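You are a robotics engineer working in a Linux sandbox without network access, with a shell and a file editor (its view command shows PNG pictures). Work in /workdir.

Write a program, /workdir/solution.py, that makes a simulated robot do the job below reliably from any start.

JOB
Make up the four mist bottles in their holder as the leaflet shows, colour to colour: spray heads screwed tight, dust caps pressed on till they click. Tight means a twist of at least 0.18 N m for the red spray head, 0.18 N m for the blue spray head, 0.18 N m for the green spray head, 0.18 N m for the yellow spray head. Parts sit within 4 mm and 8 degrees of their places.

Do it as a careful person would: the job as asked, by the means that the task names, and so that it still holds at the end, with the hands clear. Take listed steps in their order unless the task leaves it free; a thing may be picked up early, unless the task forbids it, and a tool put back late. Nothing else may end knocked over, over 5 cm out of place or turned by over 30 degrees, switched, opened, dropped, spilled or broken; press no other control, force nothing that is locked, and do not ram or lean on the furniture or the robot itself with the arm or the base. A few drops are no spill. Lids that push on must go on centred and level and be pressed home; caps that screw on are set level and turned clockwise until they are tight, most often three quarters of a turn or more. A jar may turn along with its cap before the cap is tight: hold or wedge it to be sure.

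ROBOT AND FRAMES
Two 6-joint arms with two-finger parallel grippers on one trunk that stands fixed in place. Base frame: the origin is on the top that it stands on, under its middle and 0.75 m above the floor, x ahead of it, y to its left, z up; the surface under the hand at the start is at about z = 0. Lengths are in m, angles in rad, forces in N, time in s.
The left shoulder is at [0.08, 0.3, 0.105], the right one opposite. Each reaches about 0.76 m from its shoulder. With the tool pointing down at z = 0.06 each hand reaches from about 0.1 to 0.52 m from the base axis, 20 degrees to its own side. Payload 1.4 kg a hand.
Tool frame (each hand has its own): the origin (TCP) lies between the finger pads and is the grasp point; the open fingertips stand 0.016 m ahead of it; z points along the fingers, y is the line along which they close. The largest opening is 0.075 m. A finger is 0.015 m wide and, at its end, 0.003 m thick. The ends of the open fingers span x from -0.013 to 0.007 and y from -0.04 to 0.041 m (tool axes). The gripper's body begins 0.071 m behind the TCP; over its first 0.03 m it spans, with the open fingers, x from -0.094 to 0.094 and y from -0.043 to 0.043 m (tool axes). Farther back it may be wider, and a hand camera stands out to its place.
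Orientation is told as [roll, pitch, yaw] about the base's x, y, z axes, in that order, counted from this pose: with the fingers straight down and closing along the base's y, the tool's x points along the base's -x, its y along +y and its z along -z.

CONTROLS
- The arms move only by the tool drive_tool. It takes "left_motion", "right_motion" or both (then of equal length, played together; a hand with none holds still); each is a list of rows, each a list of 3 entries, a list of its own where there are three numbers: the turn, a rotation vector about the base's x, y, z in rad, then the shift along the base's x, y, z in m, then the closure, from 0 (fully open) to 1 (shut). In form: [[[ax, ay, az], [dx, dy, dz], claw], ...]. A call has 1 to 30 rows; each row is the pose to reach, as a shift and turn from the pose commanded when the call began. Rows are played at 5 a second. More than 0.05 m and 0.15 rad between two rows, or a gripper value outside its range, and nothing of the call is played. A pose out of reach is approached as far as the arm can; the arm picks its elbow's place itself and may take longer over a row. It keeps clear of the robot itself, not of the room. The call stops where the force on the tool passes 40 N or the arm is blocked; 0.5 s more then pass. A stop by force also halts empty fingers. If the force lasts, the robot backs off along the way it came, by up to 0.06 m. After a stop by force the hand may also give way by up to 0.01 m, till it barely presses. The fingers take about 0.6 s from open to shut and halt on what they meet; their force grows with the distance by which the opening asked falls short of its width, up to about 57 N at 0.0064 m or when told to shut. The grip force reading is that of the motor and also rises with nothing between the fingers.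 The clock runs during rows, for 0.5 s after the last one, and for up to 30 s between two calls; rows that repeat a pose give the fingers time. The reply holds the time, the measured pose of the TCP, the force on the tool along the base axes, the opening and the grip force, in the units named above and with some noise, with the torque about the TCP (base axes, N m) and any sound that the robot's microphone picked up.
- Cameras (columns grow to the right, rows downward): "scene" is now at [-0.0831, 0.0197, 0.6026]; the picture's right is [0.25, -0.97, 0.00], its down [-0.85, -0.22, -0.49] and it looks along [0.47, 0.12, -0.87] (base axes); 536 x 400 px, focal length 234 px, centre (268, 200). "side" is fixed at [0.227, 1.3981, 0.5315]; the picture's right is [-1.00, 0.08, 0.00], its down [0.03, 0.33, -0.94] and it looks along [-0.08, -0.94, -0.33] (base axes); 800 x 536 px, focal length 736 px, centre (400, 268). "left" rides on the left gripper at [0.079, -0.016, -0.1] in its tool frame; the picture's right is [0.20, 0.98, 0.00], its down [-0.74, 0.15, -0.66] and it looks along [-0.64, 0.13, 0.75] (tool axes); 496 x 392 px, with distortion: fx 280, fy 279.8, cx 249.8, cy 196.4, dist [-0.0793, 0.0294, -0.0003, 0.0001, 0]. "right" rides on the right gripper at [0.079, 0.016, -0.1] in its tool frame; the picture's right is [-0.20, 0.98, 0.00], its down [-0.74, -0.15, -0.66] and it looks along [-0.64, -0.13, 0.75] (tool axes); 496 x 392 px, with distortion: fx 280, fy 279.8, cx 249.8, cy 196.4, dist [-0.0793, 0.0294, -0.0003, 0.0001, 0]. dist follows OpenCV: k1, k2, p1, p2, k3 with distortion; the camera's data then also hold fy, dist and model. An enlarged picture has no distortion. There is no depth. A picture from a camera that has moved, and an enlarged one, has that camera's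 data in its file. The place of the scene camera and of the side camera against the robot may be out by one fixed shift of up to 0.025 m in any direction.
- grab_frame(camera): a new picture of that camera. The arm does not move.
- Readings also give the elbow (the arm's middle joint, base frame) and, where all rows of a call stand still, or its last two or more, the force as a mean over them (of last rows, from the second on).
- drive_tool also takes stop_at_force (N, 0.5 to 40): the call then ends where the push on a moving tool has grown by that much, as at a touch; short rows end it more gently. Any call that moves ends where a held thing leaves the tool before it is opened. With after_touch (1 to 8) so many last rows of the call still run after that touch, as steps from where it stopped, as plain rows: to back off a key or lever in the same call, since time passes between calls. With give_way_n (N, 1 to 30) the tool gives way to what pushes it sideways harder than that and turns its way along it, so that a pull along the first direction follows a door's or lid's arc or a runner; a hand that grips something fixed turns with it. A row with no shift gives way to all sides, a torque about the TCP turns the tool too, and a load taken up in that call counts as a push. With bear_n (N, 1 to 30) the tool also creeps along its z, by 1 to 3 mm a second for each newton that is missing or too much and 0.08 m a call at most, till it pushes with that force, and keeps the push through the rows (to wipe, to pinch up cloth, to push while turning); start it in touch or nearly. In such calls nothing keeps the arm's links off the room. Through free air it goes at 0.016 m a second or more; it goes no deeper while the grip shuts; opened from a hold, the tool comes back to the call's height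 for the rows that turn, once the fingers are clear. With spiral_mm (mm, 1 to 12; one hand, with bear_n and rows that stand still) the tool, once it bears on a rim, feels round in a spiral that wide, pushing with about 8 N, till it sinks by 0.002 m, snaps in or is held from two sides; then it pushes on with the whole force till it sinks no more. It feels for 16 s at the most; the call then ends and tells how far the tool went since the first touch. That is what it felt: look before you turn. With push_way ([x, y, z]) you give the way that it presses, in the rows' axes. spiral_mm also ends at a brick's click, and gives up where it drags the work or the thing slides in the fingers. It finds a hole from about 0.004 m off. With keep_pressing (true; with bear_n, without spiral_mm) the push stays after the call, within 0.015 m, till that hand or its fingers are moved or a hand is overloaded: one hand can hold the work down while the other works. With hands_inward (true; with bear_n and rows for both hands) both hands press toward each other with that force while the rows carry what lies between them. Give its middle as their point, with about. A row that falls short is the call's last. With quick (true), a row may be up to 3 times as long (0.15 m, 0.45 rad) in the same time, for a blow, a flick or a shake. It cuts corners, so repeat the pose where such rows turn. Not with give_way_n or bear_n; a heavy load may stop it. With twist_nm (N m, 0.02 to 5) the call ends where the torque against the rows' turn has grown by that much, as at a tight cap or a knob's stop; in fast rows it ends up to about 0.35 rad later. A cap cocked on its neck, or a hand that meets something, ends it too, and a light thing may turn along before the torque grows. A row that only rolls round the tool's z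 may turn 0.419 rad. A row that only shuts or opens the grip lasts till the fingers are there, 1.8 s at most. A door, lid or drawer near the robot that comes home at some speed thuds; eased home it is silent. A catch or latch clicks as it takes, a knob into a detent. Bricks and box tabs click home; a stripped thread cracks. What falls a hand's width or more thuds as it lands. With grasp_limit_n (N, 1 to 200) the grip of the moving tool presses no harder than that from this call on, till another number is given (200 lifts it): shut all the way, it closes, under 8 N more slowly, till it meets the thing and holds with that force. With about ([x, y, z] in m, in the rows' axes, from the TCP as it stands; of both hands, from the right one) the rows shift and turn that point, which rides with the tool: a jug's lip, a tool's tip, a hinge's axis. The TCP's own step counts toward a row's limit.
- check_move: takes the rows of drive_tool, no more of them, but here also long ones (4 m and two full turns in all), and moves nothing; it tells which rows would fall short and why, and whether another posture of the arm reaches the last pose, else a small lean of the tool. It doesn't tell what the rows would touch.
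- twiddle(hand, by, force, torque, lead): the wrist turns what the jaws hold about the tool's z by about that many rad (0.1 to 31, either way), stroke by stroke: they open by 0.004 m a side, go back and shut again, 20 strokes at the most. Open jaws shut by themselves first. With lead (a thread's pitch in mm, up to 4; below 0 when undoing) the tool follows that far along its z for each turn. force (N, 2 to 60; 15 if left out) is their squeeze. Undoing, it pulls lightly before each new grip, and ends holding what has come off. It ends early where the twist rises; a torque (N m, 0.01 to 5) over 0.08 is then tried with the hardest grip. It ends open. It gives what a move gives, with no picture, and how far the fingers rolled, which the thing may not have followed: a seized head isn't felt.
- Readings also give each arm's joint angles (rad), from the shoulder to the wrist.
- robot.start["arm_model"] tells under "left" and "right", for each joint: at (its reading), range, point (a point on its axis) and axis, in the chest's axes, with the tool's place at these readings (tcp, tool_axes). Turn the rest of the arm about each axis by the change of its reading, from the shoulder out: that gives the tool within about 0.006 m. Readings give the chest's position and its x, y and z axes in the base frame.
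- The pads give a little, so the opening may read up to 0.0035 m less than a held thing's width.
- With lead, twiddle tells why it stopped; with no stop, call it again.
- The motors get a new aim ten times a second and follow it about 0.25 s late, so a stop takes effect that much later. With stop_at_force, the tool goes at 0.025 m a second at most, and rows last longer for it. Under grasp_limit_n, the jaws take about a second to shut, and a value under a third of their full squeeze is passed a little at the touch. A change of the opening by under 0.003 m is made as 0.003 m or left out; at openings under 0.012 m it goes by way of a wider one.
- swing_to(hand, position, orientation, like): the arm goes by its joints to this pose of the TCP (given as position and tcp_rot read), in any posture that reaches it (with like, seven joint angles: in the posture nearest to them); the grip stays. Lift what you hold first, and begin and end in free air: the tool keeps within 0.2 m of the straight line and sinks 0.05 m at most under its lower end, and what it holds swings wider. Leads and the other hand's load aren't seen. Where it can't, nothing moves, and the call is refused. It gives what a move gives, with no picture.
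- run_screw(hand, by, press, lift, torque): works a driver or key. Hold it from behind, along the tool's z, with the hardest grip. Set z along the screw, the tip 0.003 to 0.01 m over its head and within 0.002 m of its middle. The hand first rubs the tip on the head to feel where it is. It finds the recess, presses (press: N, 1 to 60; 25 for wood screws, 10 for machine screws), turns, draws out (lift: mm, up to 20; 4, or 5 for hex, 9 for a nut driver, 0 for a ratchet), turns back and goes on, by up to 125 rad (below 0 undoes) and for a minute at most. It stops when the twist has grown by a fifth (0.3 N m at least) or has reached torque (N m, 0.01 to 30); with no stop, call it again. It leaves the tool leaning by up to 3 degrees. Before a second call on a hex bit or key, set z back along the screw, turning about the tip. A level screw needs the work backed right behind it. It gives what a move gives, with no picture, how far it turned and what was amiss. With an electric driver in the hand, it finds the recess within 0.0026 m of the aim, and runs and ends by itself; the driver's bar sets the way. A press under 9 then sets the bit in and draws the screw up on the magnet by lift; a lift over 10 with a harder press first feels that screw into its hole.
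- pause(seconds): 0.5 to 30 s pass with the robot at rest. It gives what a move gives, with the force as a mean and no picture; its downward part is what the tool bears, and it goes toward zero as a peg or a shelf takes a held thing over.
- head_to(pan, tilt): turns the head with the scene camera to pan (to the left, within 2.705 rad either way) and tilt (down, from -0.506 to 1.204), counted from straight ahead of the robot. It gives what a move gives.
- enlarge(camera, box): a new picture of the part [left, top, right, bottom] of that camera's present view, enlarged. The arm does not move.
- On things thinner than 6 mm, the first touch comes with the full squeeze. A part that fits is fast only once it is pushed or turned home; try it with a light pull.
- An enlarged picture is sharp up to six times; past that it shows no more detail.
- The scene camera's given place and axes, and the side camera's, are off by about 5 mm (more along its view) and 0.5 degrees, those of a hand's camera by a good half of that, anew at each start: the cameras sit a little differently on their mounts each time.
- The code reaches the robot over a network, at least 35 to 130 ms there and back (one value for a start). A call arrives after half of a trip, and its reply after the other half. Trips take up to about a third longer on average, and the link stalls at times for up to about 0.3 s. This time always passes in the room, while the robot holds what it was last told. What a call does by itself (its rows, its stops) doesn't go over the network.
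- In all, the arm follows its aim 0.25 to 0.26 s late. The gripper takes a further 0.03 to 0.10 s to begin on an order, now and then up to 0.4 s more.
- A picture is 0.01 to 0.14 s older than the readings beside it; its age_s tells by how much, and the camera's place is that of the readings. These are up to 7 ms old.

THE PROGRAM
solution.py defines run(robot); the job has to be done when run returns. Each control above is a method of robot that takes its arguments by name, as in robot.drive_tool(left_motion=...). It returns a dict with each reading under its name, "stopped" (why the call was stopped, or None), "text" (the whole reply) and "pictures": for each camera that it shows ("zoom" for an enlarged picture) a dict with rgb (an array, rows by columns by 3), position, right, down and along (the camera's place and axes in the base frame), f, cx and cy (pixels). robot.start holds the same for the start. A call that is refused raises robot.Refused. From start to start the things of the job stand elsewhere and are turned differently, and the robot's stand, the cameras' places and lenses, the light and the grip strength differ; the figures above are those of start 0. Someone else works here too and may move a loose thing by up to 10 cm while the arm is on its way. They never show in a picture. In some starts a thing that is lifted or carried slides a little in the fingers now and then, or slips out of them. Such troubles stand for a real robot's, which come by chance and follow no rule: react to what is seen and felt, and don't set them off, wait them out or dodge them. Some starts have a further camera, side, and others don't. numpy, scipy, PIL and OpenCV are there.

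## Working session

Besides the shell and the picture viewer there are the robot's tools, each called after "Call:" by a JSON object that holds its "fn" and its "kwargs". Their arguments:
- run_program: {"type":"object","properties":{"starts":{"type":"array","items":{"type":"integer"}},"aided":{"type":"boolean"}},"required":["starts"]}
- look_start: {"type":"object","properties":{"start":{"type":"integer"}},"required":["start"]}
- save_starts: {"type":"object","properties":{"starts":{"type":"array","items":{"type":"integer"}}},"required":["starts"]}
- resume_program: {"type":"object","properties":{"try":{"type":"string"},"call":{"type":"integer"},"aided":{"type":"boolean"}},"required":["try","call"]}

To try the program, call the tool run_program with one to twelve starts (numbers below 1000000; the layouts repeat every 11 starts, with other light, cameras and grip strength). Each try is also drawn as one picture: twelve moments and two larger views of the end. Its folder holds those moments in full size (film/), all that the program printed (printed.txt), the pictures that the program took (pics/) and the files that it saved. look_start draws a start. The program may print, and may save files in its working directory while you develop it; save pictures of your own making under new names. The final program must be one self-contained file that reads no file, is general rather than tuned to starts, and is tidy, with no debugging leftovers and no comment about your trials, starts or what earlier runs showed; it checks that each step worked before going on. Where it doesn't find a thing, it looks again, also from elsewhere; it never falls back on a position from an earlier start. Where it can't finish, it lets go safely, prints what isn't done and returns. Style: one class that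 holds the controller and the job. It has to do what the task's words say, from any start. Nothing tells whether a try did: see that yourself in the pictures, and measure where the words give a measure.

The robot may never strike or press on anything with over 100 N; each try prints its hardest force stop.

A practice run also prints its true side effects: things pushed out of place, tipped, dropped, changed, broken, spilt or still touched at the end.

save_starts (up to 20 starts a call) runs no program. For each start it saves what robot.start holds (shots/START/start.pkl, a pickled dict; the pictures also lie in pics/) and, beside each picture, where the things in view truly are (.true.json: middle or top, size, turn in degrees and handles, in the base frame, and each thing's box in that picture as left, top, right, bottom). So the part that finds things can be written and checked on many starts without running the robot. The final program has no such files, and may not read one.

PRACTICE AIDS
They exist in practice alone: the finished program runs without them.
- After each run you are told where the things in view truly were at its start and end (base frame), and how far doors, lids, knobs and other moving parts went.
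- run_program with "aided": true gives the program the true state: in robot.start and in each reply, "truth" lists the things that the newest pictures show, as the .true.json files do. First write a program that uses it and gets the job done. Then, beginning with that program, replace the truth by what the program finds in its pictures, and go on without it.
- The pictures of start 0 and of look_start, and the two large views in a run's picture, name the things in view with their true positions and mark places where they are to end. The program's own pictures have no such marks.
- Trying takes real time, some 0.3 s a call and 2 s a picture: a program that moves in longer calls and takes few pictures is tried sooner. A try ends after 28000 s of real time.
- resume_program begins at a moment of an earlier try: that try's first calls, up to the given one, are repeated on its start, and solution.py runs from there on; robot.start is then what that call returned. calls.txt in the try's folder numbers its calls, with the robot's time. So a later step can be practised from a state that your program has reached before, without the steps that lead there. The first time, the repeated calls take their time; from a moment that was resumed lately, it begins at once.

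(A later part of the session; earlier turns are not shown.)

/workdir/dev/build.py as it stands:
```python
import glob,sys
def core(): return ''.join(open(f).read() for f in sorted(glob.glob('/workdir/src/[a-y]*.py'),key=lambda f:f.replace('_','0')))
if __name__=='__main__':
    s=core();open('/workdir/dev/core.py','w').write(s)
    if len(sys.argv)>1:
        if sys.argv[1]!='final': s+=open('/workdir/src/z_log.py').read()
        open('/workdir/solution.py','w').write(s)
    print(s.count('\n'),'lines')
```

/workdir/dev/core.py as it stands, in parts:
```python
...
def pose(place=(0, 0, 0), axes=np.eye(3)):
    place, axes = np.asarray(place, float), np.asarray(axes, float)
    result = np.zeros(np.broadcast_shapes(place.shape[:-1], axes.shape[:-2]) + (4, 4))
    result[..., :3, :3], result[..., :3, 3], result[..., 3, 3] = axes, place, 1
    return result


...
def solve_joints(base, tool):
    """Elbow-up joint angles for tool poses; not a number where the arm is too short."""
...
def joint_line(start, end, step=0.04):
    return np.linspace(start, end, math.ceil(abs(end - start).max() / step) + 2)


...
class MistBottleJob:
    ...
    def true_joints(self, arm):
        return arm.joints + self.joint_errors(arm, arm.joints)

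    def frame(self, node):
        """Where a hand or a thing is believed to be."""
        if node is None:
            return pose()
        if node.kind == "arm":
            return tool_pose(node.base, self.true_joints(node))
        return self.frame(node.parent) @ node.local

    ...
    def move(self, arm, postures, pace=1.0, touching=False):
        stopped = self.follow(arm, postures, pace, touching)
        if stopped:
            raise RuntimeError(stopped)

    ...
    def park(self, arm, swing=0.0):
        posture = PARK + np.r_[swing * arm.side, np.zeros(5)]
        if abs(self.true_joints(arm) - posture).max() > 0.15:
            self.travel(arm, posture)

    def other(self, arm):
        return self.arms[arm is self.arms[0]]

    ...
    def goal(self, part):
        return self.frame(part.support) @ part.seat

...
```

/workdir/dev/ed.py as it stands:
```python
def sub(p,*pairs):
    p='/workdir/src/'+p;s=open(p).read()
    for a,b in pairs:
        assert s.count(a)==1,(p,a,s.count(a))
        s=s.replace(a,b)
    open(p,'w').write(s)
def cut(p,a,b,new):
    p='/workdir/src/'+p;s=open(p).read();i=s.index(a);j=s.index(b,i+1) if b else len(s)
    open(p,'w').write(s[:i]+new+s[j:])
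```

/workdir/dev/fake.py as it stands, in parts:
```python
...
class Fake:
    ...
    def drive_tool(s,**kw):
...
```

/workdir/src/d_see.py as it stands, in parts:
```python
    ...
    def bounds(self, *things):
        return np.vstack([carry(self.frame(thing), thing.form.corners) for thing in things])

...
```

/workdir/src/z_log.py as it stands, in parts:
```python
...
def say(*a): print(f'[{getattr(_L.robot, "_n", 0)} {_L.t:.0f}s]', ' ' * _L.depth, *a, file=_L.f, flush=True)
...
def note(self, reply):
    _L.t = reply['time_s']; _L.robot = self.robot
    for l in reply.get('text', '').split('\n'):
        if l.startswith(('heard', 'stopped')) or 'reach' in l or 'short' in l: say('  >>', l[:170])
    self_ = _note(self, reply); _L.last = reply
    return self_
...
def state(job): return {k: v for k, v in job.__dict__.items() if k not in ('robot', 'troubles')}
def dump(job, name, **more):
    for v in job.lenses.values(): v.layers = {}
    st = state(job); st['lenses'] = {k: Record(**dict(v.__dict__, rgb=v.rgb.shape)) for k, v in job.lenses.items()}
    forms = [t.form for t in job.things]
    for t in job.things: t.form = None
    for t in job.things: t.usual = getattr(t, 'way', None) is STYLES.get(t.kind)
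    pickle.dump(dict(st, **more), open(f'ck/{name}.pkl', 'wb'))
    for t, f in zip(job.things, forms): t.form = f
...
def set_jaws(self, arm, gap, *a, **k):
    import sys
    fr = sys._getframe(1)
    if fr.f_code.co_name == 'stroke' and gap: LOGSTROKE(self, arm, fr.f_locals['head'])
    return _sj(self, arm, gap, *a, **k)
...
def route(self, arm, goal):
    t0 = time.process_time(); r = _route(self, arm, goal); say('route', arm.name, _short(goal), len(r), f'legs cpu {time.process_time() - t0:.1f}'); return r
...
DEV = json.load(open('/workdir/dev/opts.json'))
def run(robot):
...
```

```bash
cd /workdir/dev; python build.py final; awk 'length>120{print FILENAME":"FNR": "length}' ../src/[a-y]*.py | tr '\n' ' '; sed -n 1,128p ../src/a_head.py; python -c "import threadpoolctl" ; env | grep -i thread; python -m pyflakes ../solution.py 2>&1 | head
```

```text
2166 lines
../src/a2_const.py:57: 126 ../src/b2_plan.py:48: 131 ../src/b2_plan.py:50: 133 ../src/b2_plan.py:52: 133 ../src/b2_plan.py:54: 129 ../src/b2_plan.py:65: 128 ../src/b2_plan.py:67: 131 ../src/b2_plan.py:124: 121 ../src/b_vision.py:97: 123 ../src/b_vision.py:154: 124 ../src/b_vision.py:213: 121 ../src/d_see.py:94: 122 ../src/d_see.py:216: 122 ../src/e_plan.py:26: 122 ../src/e_plan.py:33: 122 ../src/e_plan.py:163: 121 ../src/g_job.py:82: 121 ../src/h_ops.py:175: 122 ../src/h_ops.py:343: 125 """Makes up four mist bottles in their holder: bottles, dip tubes, spray heads, dust caps.

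One Kalman filter holds the errors of both arms and of the cameras together with the pose of
every thing.  It is fed by fitting the outlines of the things to enlarged pictures.  Grips and
paths are chosen with the arms' own kinematics and a model of what stands on the table.
Poses are 4 x 4 matrices; a round part has its z along its axis, from its foot or open end up.
"""
import contextlib
import functools
import itertools
import math
from types import SimpleNamespace as Record

import cv2
import numpy as np
from scipy.sparse.csgraph import dijkstra
from scipy.spatial import ConvexHull
from scipy.spatial.transform import Rotation

X, Y, Z = np.eye(3)


# ---------------------------------------------------------------- poses

def pose(place=(0, 0, 0), axes=np.eye(3)):
    place, axes = np.asarray(place, float), np.asarray(axes, float)
    result = np.zeros(np.broadcast_shapes(place.shape[:-1], axes.shape[:-2]) + (4, 4))
    result[..., :3, :3], result[..., :3, 3], result[..., 3, 3] = axes, place, 1
    return result


def turn(axis, angle):
    """Rotation about the x (0), y (1) or z (2) axis by one angle or many."""
    result = pose(np.zeros(np.shape(angle) + (3,)))
    i, j = (axis + 1) % 3, (axis + 2) % 3
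    result[..., i, i] = result[..., j, j] = np.cos(angle)
    result[..., j, i], result[..., i, j] = np.sin(angle), -np.sin(angle)
    return result


def inverse(frame):
    back = np.swapaxes(frame[..., :3, :3], -1, -2)
    return pose(-(back @ frame[..., :3, 3:])[..., 0], back)


def carry(frame, points):
    return points @ np.swapaxes(frame[..., :3, :3], -1, -2) + frame[..., None, :3, 3]


def nudged(frame, step):
    """The frame shifted by step[:3] and turned about its own origin by step[3:]."""
    return pose(frame[:3, 3] + step[:3], Rotation.from_rotvec(step[3:]).as_matrix() @ frame[:3, :3])


def between(start, end):
    """The step that nudges start into end."""
    spin = Rotation.from_matrix(end[:3, :3] @ start[:3, :3].T).as_rotvec()
    return np.r_[end[:3, 3] - start[:3, 3], spin]


def unit(vectors):
    return vectors / (np.linalg.norm(vectors, axis=-1, keepdims=True) + 1e-12)


def lever(arm):
    """Maps a small shift and turn at one point to that at a point `arm` away."""
    result = np.eye(6)
    result[:3, 3:] = np.cross(arm, np.eye(3))
    return result


def twice(axes):
    return np.kron(np.eye(2), axes)


def heading(vector):
    return math.atan2(vector[1], vector[0])


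def angle_between(a, b):
    return math.acos(np.clip(unit(a) @ unit(b), -1, 1))


# ---------------------------------------------------------------- the arms

DOWN = turn(1, math.pi)
AXES = (2, 1, 1, 1, 0, 2)
LINKS = pose([(0, 0, 0), (0.02, 0, 0), (0, 0, 0.264), (-0.06, 0, 0.245), (0, 0, 0.074), (0, 0, 0)])
TOOL = pose((0.044, 0, 0.1663))
UPPER_ARM, FOREARM, FOREARM_BEND = 0.264, math.hypot(0.06, 0.245), math.atan2(0.06, 0.245)
LOWEST = np.array([-2.58, -1.536, 0.035, -1.536, -1.536, -2.06])
HIGHEST = np.array([2.58, 2.06, 3.054, 1.536, 1.536, 2.06])
STIFFNESS = np.array([80, 80, 80, 10, 10, 10])
BACKLASH = np.array([0.001, 0.004, 0.0035, 0.003, 0.002, 0.001])    # by which friction holds a joint behind its aim
MASSES = ((1, 1.5, (0, 0, 0.132)), (2, 1.0, (-0.03, 0, 0.122)), (3, 0.45, (0, 0, 0.037)),
          (3, 0.35, (0, 0, 0.074)), (5, 0.7, (0.005, 0, 0.07)))
CAMERA_MOUNTS = {"left": nudged(pose(), np.array([0.0786, -0.0163, -0.0996, -0.5995, -0.4882, 1.3039])),
                 "right": nudged(pose(), np.array([0.0786, 0.0163, -0.0996, -0.5154, -0.6323, 1.6898]))}


def link_frames(base, joints):
    """Frames of the six links and of the tool, for one set of joint angles or many."""
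    joints = np.asarray(joints, float)
    frames = [base]
    for index, axis in enumerate(AXES):
        frames.append(frames[-1] @ LINKS[index] @ turn(axis, joints[..., index]))
    return np.stack(frames[1:] + [frames[-1] @ TOOL], axis=-3)


def tool_pose(base, joints):
    return link_frames(base, joints)[..., 6, :, :]


def solve_joints(base, tool):
    """Elbow-up joint angles for tool poses; not a number where the arm is too short."""
    tool = inverse(base) @ tool
    x, y, z = np.moveaxis((tool @ inverse(TOOL))[..., :3, 3], -1, 0)
    swing = np.arctan2(y, x)
    wrist = turn(2, -swing) @ tool
    pitch = (np.arctan2(wrist[..., 0, 2], wrist[..., 2, 2]) + math.pi / 2) % math.tau - math.pi / 2
    out, up = np.hypot(x, y) - 0.02 - 0.074 * np.sin(pitch), z - 0.074 * np.cos(pitch)
    cosine = (out ** 2 + up ** 2 - UPPER_ARM ** 2 - FOREARM ** 2) / (2 * UPPER_ARM * FOREARM)
    bend = np.arccos(np.where(abs(cosine) <= 1, cosine, np.nan))
    shoulder = np.arctan2(out, up) - np.arctan2(FOREARM * np.sin(bend), UPPER_ARM + FOREARM * cosine)
    elbow = bend + FOREARM_BEND
    return np.stack([swing, shoulder, elbow, pitch - shoulder - elbow,
                     np.arcsin(np.clip(-wrist[..., 1, 2], -1, 1)),
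                     np.arctan2(wrist[..., 1, 0], wrist[..., 1, 1])], axis=-1)
python3.13: No module named pyflakesTraceback (most recent call last):
  File "<string>", line 1, in <module>
    import threadpoolctl
ModuleNotFoundError: No module named 'threadpoolctl'
```

```bash
cd /workdir/dev; cat > x21.py <<'E'
import sys
rng = np.random.default_rng(int.from_bytes(os.urandom(4), 'little'))
P = DEV.get('rim', 0.25); plan = Record(kind=rng.choice(DEV.get('kinds', ['bottle', 'tube', 'head', 'cap'])), nth=rng.integers(4), n=0, hit=set())
say('INJ plan', plan.kind, plan.nth)
slide0, reach0 = job.slide, job.reach
def slide(arm, goal, pace=0.5, touching=False):
    fr = sys._getframe(1); part = arm.held
    if part and id(part) not in plan.hit:
        down = job.frame(arm)[2, 3] - goal[2, 3]
        first = fr.f_code.co_name == 'put_down' and pace == 0.3 and part.kind != 'tube'
        tube = part.kind == 'tube' and fr.f_back.f_code.co_name == 'line_up' and down > 0.08
        if first or tube:
            plan.hit.add(id(part))
            if rng.random() < P:
                a = rng.uniform(0, math.tau); r = {'bottle': .0035, 'tube': .008, 'head': .0035, 'cap': .0035}[part.kind] * rng.uniform(.8, 1.2)
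                off = pose((r * math.cos(a), r * math.sin(a), 0)); say('INJ rim', part.name, off[:3, 3] * 1e3)
                slide0(arm, off @ job.frame(arm), 0.4); goal = off @ goal
    return slide0(arm, goal, pace, touching)
def reach(arm, tool):
    part = arm.held
    if part and part.kind == plan.kind and sys._getframe(1).f_code.co_name == 'put_down':
        plan.n += 1
        if plan.n == plan.nth + 1:
            job.park(job.other(arm))
            legs = [job.true_joints(arm)] + list(job.route(arm, solve_joints(arm.base, tool)))
            line = np.vstack([joint_line(a, b, 0.03) for a, b in zip(legs, legs[1:])]); k = int(rng.uniform(0, 1) ** 1.5 * len(line))
            job.move(arm, line[:k + 1]); say('INJ drop', part.name, f'{k}/{len(line)}', job.bounds(part).mean(0) * 1e3)
            job.note(robot.drive_tool(**{arm.name + '_motion': [[[0, 0, 0], [0, 0, 0], max(0, 1 - (arm.gap + 0.016) / 0.075)]] * 3}))
            job.set_jaws(arm, 0)
            raise RuntimeError('dropped')
    return reach0(arm, tool)
job.slide, job.reach = slide, reach
job.run()
E
python - <<'E'
from ed import *
sub('z_log.py',("st = state(job); st['lenses']","st = {k: v for k, v in state(job).items() if not callable(v)}; st['lenses']"))
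E
echo '{"do":"/workdir/dev/x21.py","maxfail":16}' > opts.json; python build.py dev; cat ev.py; df -h /workdir | tail -1
```

```text
2357 lines
import sys,glob,re,itertools
for d in sorted(glob.glob(f'/workdir/runs/{sys.argv[1]}*')):
    try: L=open(d+'/log.txt',errors='ignore').read().split('\n')
    except: continue
    ev=[]
    for l in L:
        m=re.match(r'\[(\d+) \d+s\]\s+(.*)',l)
        if not m: continue
        n,t=m.groups();t=re.sub(r'(red|blue|green|yellow) (?:mist |spray |dust )?(\w\w)\w+',lambda x:x[1][0]+x[2],t)
        if t.startswith('!! attend'): ev.append((n,re.sub(r'.*?Error\(.|.*Refused\(.|.\)$| ?the | where it should be|stopped in row \d+','',t)[:60]))
        elif t.startswith('>>') and 'heard' not in t and 'twist' not in t and 'torque' not in t: ev.append((n,'REACH' if 'reach' in t else 'F40' if '40 N' in t else 'BLK' if 'blocked' in t else re.sub(r'>> stopped in row \d+ \(\w+ hand\): ','',t)[:50]))
        elif t.startswith('>> heard') and not re.search('snap|click',t): ev.append((n,t[3:40]))
        elif t.startswith(('find ','find_moved')): ev.append((n,t))
        elif 'Traceback' in t: ev.append((n,'TRACEBACK'))
    out=[]
    for k,g in itertools.groupby(ev,lambda e:e[1]):
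        g=list(g);out.append(f'{g[0][0]} {k}'+(f' x{len(g)}' if len(g)>1 else ''))
    try: p=open(d+'/printed.txt').read().strip().split('\n')[-1][:60]
    except: p=''
    print(d.split('/')[-1],'OK' if p.startswith('All') else p,'|',' | '.join(out)[:700])
/dev/vda        252G  9.0G   73G  11% /
```

Call:
{"fn": "run_program", "kwargs": {"starts": [107,108,109,110,111,112,113,114,115,116,117], "aided": true}}

```text
start 107: the program ran to its end; ended at 2460 s after 1689 calls; force stops 0; side effects: none; picture: runs/049_start107/film.png
truly, at the start (base frame, m): bottle holder middle [0.282, -0.13, 0.02], turned -90.0 degrees; red mist bottle middle [0.426, -0.15, 0.068], turned 36.0 degrees; dip tube middle [0.309, -0.407, 0.077], turned -75.0 degrees; blue mist bottle middle [0.385, 0.135, 0.068], turned -85.0 degrees; dip tube middle [0.321, -0.453, 0.077], turned -75.0 degrees; green mist bottle middle [0.203, 0.188, 0.068], turned 53.0 degrees; dip tube middle [0.334, -0.5, 0.077], turned -75.0 degrees; yellow mist bottle middle [0.183, -0.132, 0.068], turned 96.0 degrees; dip tube middle [0.346, -0.546, 0.077], turned -75.0 degrees; red spray head middle [0.021, -0.569, 0.013], turned 132.0 degrees; red dust cap middle [0.54, -0.465, 0.012], turned 17.0 degrees; blue spray head middle [0.418, -0.283, 0.013], turned 117.0 degrees; blue dust cap middle [0.429, -0.221, 0.012], turned -145.0 degrees; green spray head middle [0.178, -0.202, 0.013], turned -102.0 degrees; green dust cap middle [0.315, -0.667, 0.012], turned 25.0 degrees; yellow spray head middle [0.185, -0.592, 0.013], turned -93.0 degrees
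truly, at the end (base frame, m): bottle holder middle [0.283, -0.13, 0.02], turned -89.0 degrees; red mist bottle middle [0.283, -0.017, 0.073], turned 8.0 degrees; dip tube middle [0.286, -0.243, 0.09], turned -96.0 degrees; blue mist bottle middle [0.283, -0.091, 0.073], turned 178.0 degrees; dip tube middle [0.284, -0.09, 0.09], turned -59.0 degrees; green mist bottle middle [0.285, -0.168, 0.073], turned -54.0 degrees; dip tube middle [0.286, -0.167, 0.09], turned -77.0 degrees; yellow mist bottle middle [0.286, -0.243, 0.073], turned 63.0 degrees; dip tube middle [0.283, -0.018, 0.09], turned -45.0 degrees; red spray head middle [0.283, -0.017, 0.147], turned -58.0 degrees; red dust cap middle [0.283, -0.017, 0.159], turned 95.0 degrees; blue spray head middle [0.283, -0.091, 0.147], turned 8.0 degrees; blue dust cap middle [0.283, -0.09, 0.16], turned 76.0 degrees; green spray head middle [0.285, -0.168, 0.147], turned -95.0 degrees; green dust cap middle [0.285, -0.168, 0.159], turned 85.0 degrees; yellow spray head middle [0.286, -0.243, 0.147], turned -52.0 degrees
All four bottles are made up.

start 108: the program ran to its end; ended at 2144 s after 1517 calls; force stops 0; side effects: none; picture: runs/049_start108/film.png
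truly, at the start (base frame, m): bottle holder middle [0.185, 0.505, 0.02], turned 175.0 degrees; red mist bottle middle [0.397, 0.55, 0.068], turned -145.0 degrees; dip tube middle [0.393, 0.106, 0.077], turned -89.0 degrees; blue mist bottle middle [0.293, 0.72, 0.068], turned -133.0 degrees; dip tube middle [0.394, 0.058, 0.077], turned -89.0 degrees; green mist bottle middle [0.211, 0.871, 0.068], turned 95.0 degrees; dip tube middle [0.395, 0.01, 0.077], turned -89.0 degrees; yellow mist bottle middle [0.087, 0.663, 0.068], turned 98.0 degrees; dip tube middle [0.396, -0.038, 0.077], turned -89.0 degrees; red spray head middle [0.232, 0.391, 0.013], turned -43.0 degrees; red dust cap middle [0.313, 0.345, 0.012], turned -156.0 degrees; blue spray head middle [0.167, -0.108, 0.013], turned -123.0 degrees; blue dust cap middle [0.169, 0.088, 0.012], turned -107.0 degrees; green spray head middle [0.362, 0.323, 0.013], turned 179.0 degrees; green dust cap middle [0.253, -0.003, 0.012], turned 51.0 degrees; yellow spray head middle [0.212, 0.198, 0.013], turned -80.0 degrees
truly, at the end (base frame, m): bottle holder middle [0.185, 0.506, 0.02], turned 174.0 degrees; red mist bottle middle [0.299, 0.497, 0.073], turned -77.0 degrees; dip tube middle [0.147, 0.511, 0.09], turned -74.0 degrees; blue mist bottle middle [0.223, 0.503, 0.073], turned 142.0 degrees; dip tube middle [0.07, 0.519, 0.09], turned -10.0 degrees; green mist bottle middle [0.146, 0.511, 0.073], turned -19.0 degrees; dip tube middle [0.224, 0.503, 0.09], turned -78.0 degrees; yellow mist bottle middle [0.07, 0.518, 0.073], turned 12.0 degrees; dip tube middle [0.3, 0.497, 0.09], turned -74.0 degrees; red spray head middle [0.299, 0.497, 0.147], turned 54.0 degrees; red dust cap middle [0.299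, 0.497, 0.159], turned 158.0 degrees; blue spray head middle [0.223, 0.503, 0.147], turned 38.0 degrees; blue dust cap middle [0.223, 0.503, 0.159], turned -172.0 degrees; green spray head middle [0.146, 0.511, 0.147], turned 14.0 degrees; green dust cap middle [0.146, 0.511, 0.159], turned -150.0 degrees; yellow spray head middle [0.07, 0.518, 0.147], turned 23.0 degrees
All four bottles are made up.

start 109: the program ran to its end; ended at 2027 s after 1478 calls; force stops 2, the hardest at 40 N; side effects: none; picture: runs/049_start109/film.png
truly, at the start (base frame, m): bottle holder middle [0.286, 0.22, 0.02], turned -29.0 degrees; red mist bottle middle [0.524, 0.554, 0.068], turned -59.0 degrees; dip tube middle [0.269, -0.036, 0.077], turned -150.0 degrees; blue mist bottle middle [0.584, 0.412, 0.068], turned 35.0 degrees; dip tube middle [0.228, -0.06, 0.077], turned -150.0 degrees; green mist bottle middle [0.643, 0.582, 0.068], turned -65.0 degrees; dip tube middle [0.186, -0.085, 0.077], turned -150.0 degrees; yellow mist bottle middle [0.501, 0.272, 0.068], turned 123.0 degrees; dip tube middle [0.145, -0.109, 0.077], turned -150.0 degrees; red spray head middle [0.281, -0.198, 0.013], turned -39.0 degrees; red dust cap middle [0.035, 0.103, 0.012], turned 168.0 degrees; blue spray head middle [0.018, -0.158, 0.013], turned 130.0 degrees; blue dust cap middle [0.099, 0.122, 0.012], turned 127.0 degrees; green spray head middle [0.054, -0.085, 0.013], turned 56.0 degrees; green dust cap middle [0.32, -0.107, 0.012], turned -88.0 degrees; yellow spray head middle [0.132, 0.184, 0.013], turned -172.0 degrees
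truly, at the end (base frame, m): bottle holder middle [0.292, 0.219, 0.02], turned -29.0 degrees; red mist bottle middle [0.192, 0.274, 0.073], turned -35.0 degrees; dip tube middle [0.258, 0.237, 0.09], turned -2.0 degrees; blue mist bottle middle [0.259, 0.238, 0.073], turned -131.0 degrees; dip tube middle [0.176, 0.21, 0.007], turned 59.0 degrees; green mist bottle middle [0.326, 0.2, 0.073], turned -108.0 degrees; dip tube middle [0.393, 0.164, 0.09], turned -166.0 degrees; yellow mist bottle middle [0.393, 0.164, 0.073], turned 37.0 degrees; dip tube middle [0.326, 0.2, 0.09], turned -158.0 degrees; red spray head middle [0.281, -0.198, 0.013], turned -39.0 degrees; red dust cap middle [0.035, 0.103, 0.012], turned 168.0 degrees; blue spray head middle [0.259, 0.238, 0.147], turned -110.0 degrees; blue dust cap middle [0.259, 0.238, 0.159], turned 137.0 degrees; green spray head middle [0.326, 0.2, 0.147], turned -15.0 degrees; green dust cap middle [0.326, 0.2, 0.159], turned 129.0 degrees; yellow spray head middle [0.393, 0.164, 0.147], turned -36.0 degrees
Not done: dip tube of the red bottle, red spray head of the red bottle, red dust cap of the red bottle

start 110: the program ran to its end; ended at 2621 s after 1792 calls; force stops 1, the hardest at 40 N; side effects: none; picture: runs/049_start110/film.png
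truly, at the start (base frame, m): bottle holder middle [0.321, 0.141, 0.02], turned -90.0 degrees; red mist bottle middle [0.12, 0.133, 0.068], turned -8.0 degrees; dip tube middle [0.404, -0.169, 0.077], turned -65.0 degrees; blue mist bottle middle [0.16, 0.603, 0.068], turned 49.0 degrees; dip tube middle [0.425, -0.212, 0.077], turned -65.0 degrees; green mist bottle middle [0.121, 0.4, 0.068], turned -137.0 degrees; dip tube middle [0.445, -0.256, 0.077], turned -65.0 degrees; yellow mist bottle middle [0.209, 0.262, 0.068], turned 36.0 degrees; dip tube middle [0.465, -0.299, 0.077], turned -65.0 degrees; red spray head middle [0.423, -0.023, 0.013], turned 131.0 degrees; red dust cap middle [0.244, -0.393, 0.012], turned 89.0 degrees; blue spray head middle [0.143, -0.389, 0.013], turned -119.0 degrees; blue dust cap middle [0.319, -0.331, 0.012], turned -140.0 degrees; green spray head middle [0.194, 0.025, 0.013], turned -9.0 degrees; green dust cap middle [0.26, -0.063, 0.012], turned 169.0 degrees; yellow spray head middle [0.161, -0.124, 0.013], turned 70.0 degrees
truly, at the end (base frame, m): bottle holder middle [0.327, 0.14, 0.02], turned -91.0 degrees; red mist bottle middle [0.328, 0.255, 0.073], turned -40.0 degrees; dip tube middle [0.327, 0.026, 0.09], turned -109.0 degrees; blue mist bottle middle [0.328, 0.179, 0.073], turned -134.0 degrees; dip tube middle [0.328, 0.102, 0.09], turned -148.0 degrees; green mist bottle middle [0.327, 0.102, 0.073], turned 180.0 degrees; dip tube middle [0.329, 0.178, 0.09], turned -67.0 degrees; yellow mist bottle middle [0.327, 0.027, 0.073], turned -166.0 degrees; dip tube middle [0.329, 0.254, 0.09], turned -126.0 degrees; red spray head middle [0.328, 0.255, 0.147], turned -50.0 degrees; red dust cap middle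 [0.328, 0.255, 0.159], turned 112.0 degrees; blue spray head middle [0.328, 0.179, 0.147], turned -23.0 degrees; blue dust cap middle [0.328, 0.179, 0.159], turned 110.0 degrees; green spray head middle [0.327, 0.102, 0.147], turned -73.0 degrees; green dust cap middle [0.327, 0.102, 0.159], turned 111.0 degrees; yellow spray head middle [0.327, 0.027, 0.147], turned 15.0 degrees
All four bottles are made up.

start 111: the program ran to its end; ended at 1877 s after 1288 calls; force stops 2, the hardest at 40 N; side effects: none; picture: runs/049_start111/film.png
truly, at the start (base frame, m): bottle holder middle [0.282, -0.167, 0.02], turned 10.0 degrees; red mist bottle middle [0.159, -0.062, 0.068], turned -15.0 degrees; dip tube middle [0.369, -0.389, 0.077], turned -87.0 degrees; blue mist bottle middle [0.251, 0.257, 0.068], turned 1.0 degrees; dip tube middle [0.372, -0.437, 0.077], turned -87.0 degrees; green mist bottle middle [0.378, 0.07, 0.068], turned 14.0 degrees; dip tube middle [0.375, -0.485, 0.077], turned -87.0 degrees; yellow mist bottle middle [0.247, 0.167, 0.068], turned 8.0 degrees; dip tube middle [0.378, -0.533, 0.077], turned -87.0 degrees; red spray head middle [0.281, -0.479, 0.013], turned 87.0 degrees; red dust cap middle [0.281, -0.546, 0.012], turned 173.0 degrees; blue spray head middle [0.077, -0.587, 0.013], turned -102.0 degrees; blue dust cap middle [0.272, -0.65, 0.012], turned -162.0 degrees; green spray head middle [0.236, -0.294, 0.013], turned -119.0 degrees; green dust cap middle [0.229, -0.383, 0.012], turned -112.0 degrees; yellow spray head middle [0.498, -0.497, 0.013], turned -48.0 degrees
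truly, at the end (base frame, m): bottle holder middle [0.284, -0.165, 0.02], turned 9.0 degrees; red mist bottle middle [0.172, -0.183, 0.073], turned -107.0 degrees; dip tube middle [0.322, -0.158, 0.09], turned -108.0 degrees; blue mist bottle middle [0.247, -0.17, 0.073], turned 89.0 degrees; green mist bottle middle [0.321, -0.158, 0.073], turned -112.0 degrees; dip tube middle [0.248, -0.17, 0.09], turned 162.0 degrees; yellow mist bottle middle [0.397, -0.148, 0.073], turned -85.0 degrees; dip tube middle [0.407, -0.281, 0.007], turned 67.0 degrees; red spray head middle [0.172, -0.183, 0.147], turned -120.0 degrees; red dust cap middle [0.172, -0.183, 0.159], turned 22.0 degrees; blue spray head middle [0.247, -0.17, 0.147], turned -80.0 degrees; blue dust cap middle [0.247, -0.17, 0.159], turned 168.0 degrees; green spray head middle [0.321, -0.158, 0.147], turned -129.0 degrees; green dust cap middle [0.321, -0.158, 0.159], turned 162.0 degrees; yellow spray head middle [0.498, -0.497, 0.013], turned -48.0 degrees; yellow dust cap middle [0.019, -0.474, 0.012], turned -126.0 degrees
Not done: dip tube of the yellow bottle, yellow spray head of the yellow bottle, yellow dust cap of the yellow bottle

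start 112: the program ran to its end; ended at 2647 s after 1749 calls; force stops 0; side effects: none; picture: runs/049_start112/film.png
truly, at the start (base frame, m): bottle holder middle [0.285, -0.228, 0.02], turned -85.0 degrees; red mist bottle middle [0.125, -0.094, 0.068], turned 108.0 degrees; dip tube middle [0.351, -0.504, 0.077], turned -93.0 degrees; blue mist bottle middle [0.246, 0.053, 0.068], turned -77.0 degrees; dip tube middle [0.348, -0.552, 0.077], turned -93.0 degrees; green mist bottle middle [0.082, 0.093, 0.068], turned -55.0 degrees; dip tube middle [0.346, -0.6, 0.077], turned -93.0 degrees; yellow mist bottle middle [0.129, 0.022, 0.023], turned 2.0 degrees; dip tube middle [0.343, -0.648, 0.077], turned -93.0 degrees; red spray head middle [0.428, -0.611, 0.013], turned -129.0 degrees; red dust cap middle [0.202, -0.399, 0.012], turned -11.0 degrees; blue spray head middle [0.195, -0.633, 0.013], turned 9.0 degrees; blue dust cap middle [0.142, -0.189, 0.012], turned 95.0 degrees; green spray head middle [0.359, -0.738, 0.013], turned 146.0 degrees; green dust cap middle [0.208, -0.536, 0.012], turned -168.0 degrees; yellow spray head middle [0.1, -0.441, 0.013], turned -132.0 degrees
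truly, at the end (base frame, m): bottle holder middle [0.258, -0.242, 0.02], turned -77.0 degrees; red mist bottle middle [0.232, -0.13, 0.073], turned 5.0 degrees; dip tube middle [0.233, -0.13, 0.09], turned -83.0 degrees; blue mist bottle middle [0.249, -0.204, 0.073], turned -162.0 degrees; dip tube middle [0.25, -0.204, 0.09], turned -127.0 degrees; green mist bottle middle [0.267, -0.28, 0.073], turned 119.0 degrees; dip tube middle [0.268, -0.28, 0.09], turned -126.0 degrees; yellow mist bottle middle [0.286, -0.353, 0.073], turned 55.0 degrees; dip tube middle [0.287, -0.354, 0.09], turned -136.0 degrees; red spray head middle [0.232, -0.13, 0.147], turned -123.0 degrees; red dust cap middle [0.232, -0.13, 0.159], turned 111.0 degrees; blue spray head middle [0.249, -0.204, 0.147], turned -109.0 degrees; blue dust cap middle [0.249, -0.204, 0.159], turned 127.0 degrees; green spray head middle [0.267, -0.28, 0.147], turned -100.0 degrees; green dust cap middle [0.267, -0.28, 0.159], turned 64.0 degrees; yellow spray head middle [0.286, -0.353, 0.147], turned -21.0 degrees
Not done: yellow dust cap of the yellow bottle

start 113: the program ran to its end; ended at 1845 s after 1240 calls; force stops 0; side effects: none; picture: runs/049_start113/film.png
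truly, at the start (base frame, m): bottle holder middle [0.282, 0.17, 0.02], turned -90.0 degrees; red mist bottle middle [0.213, 0.406, 0.068], turned 157.0 degrees; dip tube middle [0.369, -0.08, 0.077], turned -84.0 degrees; blue mist bottle middle [0.367, 0.243, 0.068], turned -170.0 degrees; dip tube middle [0.375, -0.128, 0.077], turned -84.0 degrees; green mist bottle middle [0.312, 0.494, 0.068], turned -66.0 degrees; dip tube middle [0.38, -0.176, 0.077], turned -84.0 degrees; yellow mist bottle middle [0.264, 0.591, 0.068], turned -174.0 degrees; dip tube middle [0.386, -0.224, 0.077], turned -84.0 degrees; red spray head middle [0.136, 0.17, 0.013], turned -20.0 degrees; red dust cap middle [0.392, 0.156, 0.012], turned 84.0 degrees; blue spray head middle [0.456, -0.118, 0.013], turned -30.0 degrees; blue dust cap middle [0.204, 0.125, 0.012], turned 174.0 degrees; green spray head middle [0.159, -0.325, 0.013], turned 138.0 degrees; green dust cap middle [0.371, 0.084, 0.012], turned -169.0 degrees; yellow spray head middle [0.055, -0.085, 0.013], turned -10.0 degrees
truly, at the end (base frame, m): bottle holder middle [0.284, 0.17, 0.02], turned -90.0 degrees; red mist bottle middle [0.285, 0.285, 0.073], turned 36.0 degrees; dip tube middle [0.286, 0.285, 0.09], turned -88.0 degrees; blue mist bottle middle [0.187, 0.217, 0.023], turned -140.0 degrees; dip tube middle [0.285, 0.13, 0.09], turned -112.0 degrees; green mist bottle middle [0.285, 0.131, 0.073], turned 171.0 degrees; dip tube middle [0.285, 0.054, 0.09], turned -160.0 degrees; yellow mist bottle middle [0.285, 0.055, 0.073], turned 9.0 degrees; dip tube middle [0.386, -0.224, 0.077], turned -83.0 degrees; red spray head middle [0.285, 0.285, 0.147], turned -41.0 degrees; red dust cap middle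 [0.285, 0.285, 0.159], turned 126.0 degrees; blue spray head middle [0.456, -0.118, 0.013], turned -30.0 degrees; blue dust cap middle [0.206, 0.117, 0.012], turned 177.0 degrees; green spray head middle [0.285, 0.131, 0.147], turned -119.0 degrees; green dust cap middle [0.285, 0.131, 0.159], turned 97.0 degrees; yellow spray head middle [0.285, 0.055, 0.147], turned -45.0 degrees
Not done: blue mist bottle of the blue bottle, dip tube of the blue bottle, blue spray head of the blue bottle, blue dust cap of the blue bottle

start 114: the program ran to its end; ended at 2485 s after 1669 calls; force stops 1, the hardest at 40 N; side effects: none; picture: runs/049_start114/film.png
truly, at the start (base frame, m): bottle holder middle [0.274, 0.053, 0.02], turned -89.0 degrees; red mist bottle middle [0.236, 0.256, 0.068], turned 88.0 degrees; dip tube middle [0.359, -0.231, 0.077], turned -92.0 degrees; blue mist bottle middle [0.406, 0.037, 0.068], turned 10.0 degrees; dip tube middle [0.357, -0.279, 0.077], turned -92.0 degrees; green mist bottle middle [0.188, 0.425, 0.068], turned -2.0 degrees; dip tube middle [0.356, -0.327, 0.077], turned -92.0 degrees; yellow mist bottle middle [0.138, 0.102, 0.068], turned 103.0 degrees; dip tube middle [0.355, -0.375, 0.077], turned -92.0 degrees; red spray head middle [0.367, -0.142, 0.013], turned -163.0 degrees; red dust cap middle [0.246, -0.158, 0.012], turned -141.0 degrees; blue spray head middle [0.461, -0.207, 0.013], turned -106.0 degrees; blue dust cap middle [0.044, -0.141, 0.012], turned 169.0 degrees; green spray head middle [0.144, 0.029, 0.013], turned -70.0 degrees; green dust cap middle [0.166, -0.341, 0.012], turned 113.0 degrees; yellow spray head middle [0.412, -0.055, 0.013], turned -74.0 degrees
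truly, at the end (base frame, m): bottle holder middle [0.277, 0.054, 0.02], turned -90.0 degrees; red mist bottle middle [0.277, 0.168, 0.073], turned -5.0 degrees; dip tube middle [0.277, 0.018, 0.09], turned -168.0 degrees; blue mist bottle middle [0.278, 0.091, 0.073], turned -62.0 degrees; dip tube middle [0.277, -0.059, 0.09], turned -144.0 degrees; green mist bottle middle [0.277, 0.018, 0.073], turned 180.0 degrees; dip tube middle [0.277, 0.167, 0.09], turned -102.0 degrees; yellow mist bottle middle [0.276, -0.059, 0.073], turned 57.0 degrees; dip tube middle [0.279, 0.091, 0.09], turned -78.0 degrees; red spray head middle [0.277, 0.168, 0.147], turned -14.0 degrees; red dust cap middle [0.277, 0.168, 0.159], turned 101.0 degrees; blue spray head middle [0.278, 0.091, 0.147], turned 100.0 degrees; blue dust cap middle [0.278, 0.091, 0.159], turned 109.0 degrees; green spray head middle [0.277, 0.018, 0.147], turned -81.0 degrees; green dust cap middle [0.277, 0.018, 0.159], turned 68.0 degrees; yellow spray head middle [0.276, -0.06, 0.147], turned 3.0 degrees
All four bottles are made up.

start 115: the program ran to its end; ended at 2159 s after 1382 calls; force stops 0; side effects: none; picture: runs/049_start115/film.png
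truly, at the start (base frame, m): bottle holder middle [0.324, 0.195, 0.02], turned 89.0 degrees; red mist bottle middle [0.298, 0.414, 0.068], turned -153.0 degrees; dip tube middle [0.433, -0.085, 0.077], turned -90.0 degrees; blue mist bottle middle [0.09, 0.157, 0.068], turned -154.0 degrees; dip tube middle [0.433, -0.133, 0.077], turned -90.0 degrees; green mist bottle middle [0.192, 0.491, 0.068], turned 122.0 degrees; dip tube middle [0.434, -0.182, 0.077], turned -89.0 degrees; yellow mist bottle middle [0.418, 0.419, 0.068], turned 122.0 degrees; dip tube middle [0.433, -0.229, 0.077], turned -90.0 degrees; red spray head middle [0.424, 0.051, 0.013], turned -125.0 degrees; red dust cap middle [0.26, -0.141, 0.012], turned 18.0 degrees; blue spray head middle [0.179, -0.136, 0.013], turned 156.0 degrees; blue dust cap middle [0.163, 0.112, 0.012], turned -126.0 degrees; green spray head middle [0.422, 0.162, 0.013], turned 91.0 degrees; green dust cap middle [0.22, 0.012, 0.012], turned -123.0 degrees; yellow spray head middle [0.156, 0.037, 0.013], turned 161.0 degrees
truly, at the end (base frame, m): bottle holder middle [0.328, 0.195, 0.02], turned 88.0 degrees; red mist bottle middle [0.324, 0.08, 0.073], turned 64.0 degrees; dip tube middle [0.329, 0.232, 0.09], turned -117.0 degrees; blue mist bottle middle [0.327, 0.157, 0.073], turned 133.0 degrees; green mist bottle middle [0.329, 0.232, 0.073], turned -51.0 degrees; dip tube middle [0.332, 0.311, 0.09], turned -89.0 degrees; yellow mist bottle middle [0.331, 0.31, 0.073], turned 31.0 degrees; dip tube middle [0.324, 0.079, 0.09], turned -154.0 degrees; red spray head middle [0.324, 0.08, 0.147], turned 11.0 degrees; red dust cap middle [0.324, 0.08, 0.16], turned 167.0 degrees; blue spray head middle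 [0.327, 0.157, 0.147], turned -35.0 degrees; blue dust cap middle [0.327, 0.157, 0.159], turned 111.0 degrees; green spray head middle [0.329, 0.232, 0.147], turned 7.0 degrees; green dust cap middle [0.329, 0.232, 0.159], turned 104.0 degrees; yellow spray head middle [0.331, 0.31, 0.147], turned 97.0 degrees; yellow dust cap middle [0.331, 0.31, 0.159], turned 99.0 degrees
All four bottles are made up.

start 116: the program ran to its end; ended at 2163 s after 1485 calls; force stops 0; side effects: none; picture: runs/049_start116/film.png
truly, at the start (base frame, m): bottle holder middle [0.361, 0.022, 0.02], turned 97.0 degrees; red mist bottle middle [0.223, 0.397, 0.068], turned -138.0 degrees; dip tube middle [0.381, -0.288, 0.077], turned -98.0 degrees; blue mist bottle middle [0.135, 0.037, 0.068], turned -118.0 degrees; dip tube middle [0.375, -0.336, 0.077], turned -98.0 degrees; green mist bottle middle [0.355, 0.25, 0.068], turned 53.0 degrees; dip tube middle [0.369, -0.383, 0.077], turned -98.0 degrees; yellow mist bottle middle [0.2, 0.125, 0.068], turned 179.0 degrees; dip tube middle [0.362, -0.431, 0.077], turned -98.0 degrees; red spray head middle [0.26, -0.172, 0.013], turned -180.0 degrees; red dust cap middle [0.293, -0.411, 0.012], turned 136.0 degrees; blue spray head middle [0.154, -0.226, 0.013], turned -77.0 degrees; blue dust cap middle [0.092, -0.033, 0.012], turned 102.0 degrees; green spray head middle [0.346, -0.216, 0.013], turned 35.0 degrees; green dust cap middle [0.136, -0.391, 0.012], turned 33.0 degrees; yellow spray head middle [0.486, -0.251, 0.013], turned -119.0 degrees
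truly, at the end (base frame, m): bottle holder middle [0.363, 0.023, 0.02], turned 96.0 degrees; red mist bottle middle [0.377, -0.089, 0.073], turned 66.0 degrees; dip tube middle [0.378, -0.089, 0.09], turned -133.0 degrees; blue mist bottle middle [0.368, -0.013, 0.073], turned -141.0 degrees; dip tube middle [0.369, -0.013, 0.09], turned -116.0 degrees; green mist bottle middle [0.359, 0.059, 0.073], turned 7.0 degrees; dip tube middle [0.358, 0.06, 0.09], turned -38.0 degrees; yellow mist bottle middle [0.352, 0.136, 0.073], turned 132.0 degrees; dip tube middle [0.353, 0.136, 0.09], turned -128.0 degrees; red spray head middle [0.377, -0.089, 0.147], turned 37.0 degrees; red dust cap middle [0.377, -0.09, 0.16], turned 78.0 degrees; blue spray head middle [0.368, -0.013, 0.147], turned -59.0 degrees; blue dust cap middle [0.368, -0.013, 0.16], turned 68.0 degrees; green spray head middle [0.273, 0.019, 0.022], turned 177.0 degrees; green dust cap middle [0.136, -0.391, 0.012], turned 33.0 degrees; yellow spray head middle [0.352, 0.136, 0.147], turned -32.0 degrees
Not done: green spray head of the green bottle, green dust cap of the green bottle

start 117: the program ran to its end; ended at 2274 s after 1603 calls; force stops 0; side effects: none; picture: runs/049_start117/film.png
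truly, at the start (base frame, m): bottle holder middle [0.287, 0.288, 0.02], turned -92.0 degrees; red mist bottle middle [0.332, 0.682, 0.068], turned -36.0 degrees; dip tube middle [0.427, -0.003, 0.077], turned -87.0 degrees; blue mist bottle middle [0.299, 0.536, 0.068], turned -126.0 degrees; dip tube middle [0.429, -0.051, 0.077], turned -87.0 degrees; green mist bottle middle [0.09, 0.497, 0.068], turned 141.0 degrees; dip tube middle [0.431, -0.099, 0.077], turned -87.0 degrees; yellow mist bottle middle [0.203, 0.399, 0.068], turned -90.0 degrees; dip tube middle [0.433, -0.147, 0.077], turned -87.0 degrees; red spray head middle [0.189, 0.146, 0.013], turned 56.0 degrees; red dust cap middle [0.384, 0.126, 0.012], turned -23.0 degrees; blue spray head middle [0.134, -0.217, 0.013], turned -47.0 degrees; blue dust cap middle [0.38, 0.25, 0.012], turned 177.0 degrees; green spray head middle [0.096, 0.118, 0.013], turned -43.0 degrees; green dust cap middle [0.247, 0.053, 0.012], turned -166.0 degrees; yellow spray head middle [0.117, -0.005, 0.013], turned -21.0 degrees
truly, at the end (base frame, m): bottle holder middle [0.289, 0.288, 0.02], turned -93.0 degrees; red mist bottle middle [0.295, 0.402, 0.073], turned -133.0 degrees; dip tube middle [0.295, 0.403, 0.09], turned -80.0 degrees; blue mist bottle middle [0.291, 0.327, 0.073], turned 169.0 degrees; dip tube middle [0.292, 0.327, 0.09], turned -71.0 degrees; green mist bottle middle [0.287, 0.25, 0.073], turned -80.0 degrees; dip tube middle [0.283, 0.173, 0.09], turned -132.0 degrees; yellow mist bottle middle [0.284, 0.174, 0.073], turned 31.0 degrees; dip tube middle [0.287, 0.249, 0.09], turned -142.0 degrees; red spray head middle [0.295, 0.402, 0.147], turned -80.0 degrees; red dust cap middle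 [0.295, 0.402, 0.159], turned 94.0 degrees; blue spray head middle [0.291, 0.327, 0.147], turned -55.0 degrees; blue dust cap middle [0.291, 0.327, 0.159], turned -59.0 degrees; green spray head middle [0.287, 0.25, 0.147], turned 5.0 degrees; green dust cap middle [0.287, 0.25, 0.159], turned 119.0 degrees; yellow spray head middle [0.284, 0.174, 0.147], turned 47.0 degrees
All four bottles are made up.
```

```bash
cd /workdir/dev; export PYTHONPATH=$PYTHONPATH:/workdir/dev:/workdir; python ev.py 049 | cut -c1-620; for d in ../runs/049_*; do echo -n "${d##*start}: "; grep INJ $d/log.txt | sed -E 's/ [0-9]+s\] +INJ//; s/mist |spray |dust |dip //' | tr -s ' ' | tr '\n' ' '; echo; done
```

```text
049_start107 OK | 210 REACH | 232 dropped | 315 find bbo
049_start108 OK | 89 dropped | 190 find rbo | 1314 REACH x3 | 1454 yca is not | 1456 find yca
049_start109 Not done: dip tube of the red bottle, red spray head of the  | 312 heard: thud | 313 dropped | 449 find dip tube | 499 no grip takesdip tube to its place x5 | 759 F40 x2
049_start110 OK | 229 heard: thud | 230 dropped | 232 find ybo | 830 F40
049_start111 Not done: dip tube of the yellow bottle, yellow spray head o | 376 heard: thud, thud | 377 dropped | 379 find dip tube | 386 no grip takesdip tube to its place x5 | 648 F40 x2
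049_start112 Not done: yellow dust cap of the yellow bottle | 172 REACH x5 | 204 bbo does not go onto its seat | 1313 REACH x3 | 1686 heard: thud | 1687 dropped | 1689 find yca | 1708 no grip takesyca to its place x5
049_start113 Not done: blue mist bottle of the blue bottle, dip tube of t | 109 heard: thud | 110 dropped | 172 find bbo | 177 no grip takesbbo to its place x5 | 593 right hand is blocked x2
049_start114 OK | 637 dropped | 1171 F40 | 1189 find bhe
049_start115 OK | 1010 heard: thud | 1011 dropped | 1013 find yhe
049_start116 Not done: green spray head of the green bottle, green dust c | 968 dropped | 1181 find ghe | 1197 ghe is not | 1198 find ghe | 1216 ghe is not | 1217 find ghe | 1229 ghe is not | 1230 find ghe | 1248 ghe is not | 1249 find ghe | 1261 ghe is not
049_start117 OK | 1451 heard: thud | 1452 dropped | 1544 find bca
107: [1 plan bottle 1 [151 rim red bottle [-2.9 0.9 0. ] [230 drop blue bottle 35/40 [ 288.8 -105.1 156.2] [304 rim yellow bottle [2.2 2. 0. ] [357 rim blue bottle [-1.9 2.2 0. ] [581 rim red head [-3.4 -0.7 0. ] [1487 rim red cap [-2.8 3. 0. ] 
108: [1 plan bottle 0 [87 drop red bottle 8/17 [346.2 523.9 140.9] [182 rim yellow bottle [ 1.7 -2.7 0. ] [255 rim red bottle [0.6 3.7 0. ] 
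109: [1 plan tube 0 [127 rim red bottle [-1.2 3.4 0. ] [278 rim yellow bottle [-0.3 -3.2 0. ] [311 drop tube 35/37 [198.9 265.3 229.2] 
110: [1 plan bottle 3 [228 drop yellow bottle 13/40 [253.9 160.2 204.9] [1765 rim yellow cap [-1.8 -3.5 0. ] 
111: [1 plan tube 3 [86 rim red bottle [2.2 2.4 0. ] [115 rim blue bottle [-3.4 2. 0. ] [375 drop tube 19/40 [ 427.4 -332.9 260.2] 
112: [1 plan cap 3 [102 rim red bottle [ 2.9 -0.6 0. ] [151 rim blue bottle [ 1.4 -2.5 0. ] [257 rim green bottle [-1.4 3. 0. ] [302 rim yellow bottle [ 2.5 -1.5 0. ] [1072 rim green head [0.8 3.1 0. ] [1313 rim yellow head [-1.9 -3.1 0. ] [1685 drop yellow cap 23/115 [ 362.7 -436.3 148.5] 
113: [1 plan bottle 1 [85 rim red bottle [-3.2 0.1 0. ] [108 drop blue bottle 18/37 [243.1 174. 208.1] [382 rim red head [-3.2 -1.2 0. ] [877 rim yellow head [-1.5 -2.4 0. ] [1097 rim red cap [-0.5 3.8 0. ] 
114: [1 plan head 1 [635 drop blue head 4/78 [ 456.9 -197.3 80.6] [701 rim green head [ 3. -0.3 0. ] [981 rim yellow head [ 2.1 -2.7 0. ] 
115: [1 plan head 3 [110 rim blue bottle [-2.2 -2.1 0. ] [436 rim red head [-3.3 0.2 0. ] [1009 drop yellow head 26/89 [180.1 62.8 197.8] 
116: [1 plan head 2 [966 drop green head 54/63 [347.5 83.6 226.4] [1446 rim yellow cap [-1.2 -2.9 0. ] 
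117: [1 plan cap 1 [732 rim blue head [-1. 3. 0.] [962 rim green head [-3.6 1.1 0. ] [1194 rim yellow head [-0.8 -3. 0. ] [1410 rim red cap [-0.8 -3.6 0. ] [1450 drop blue cap 49/70 [367. 290.2 292.5] 
```

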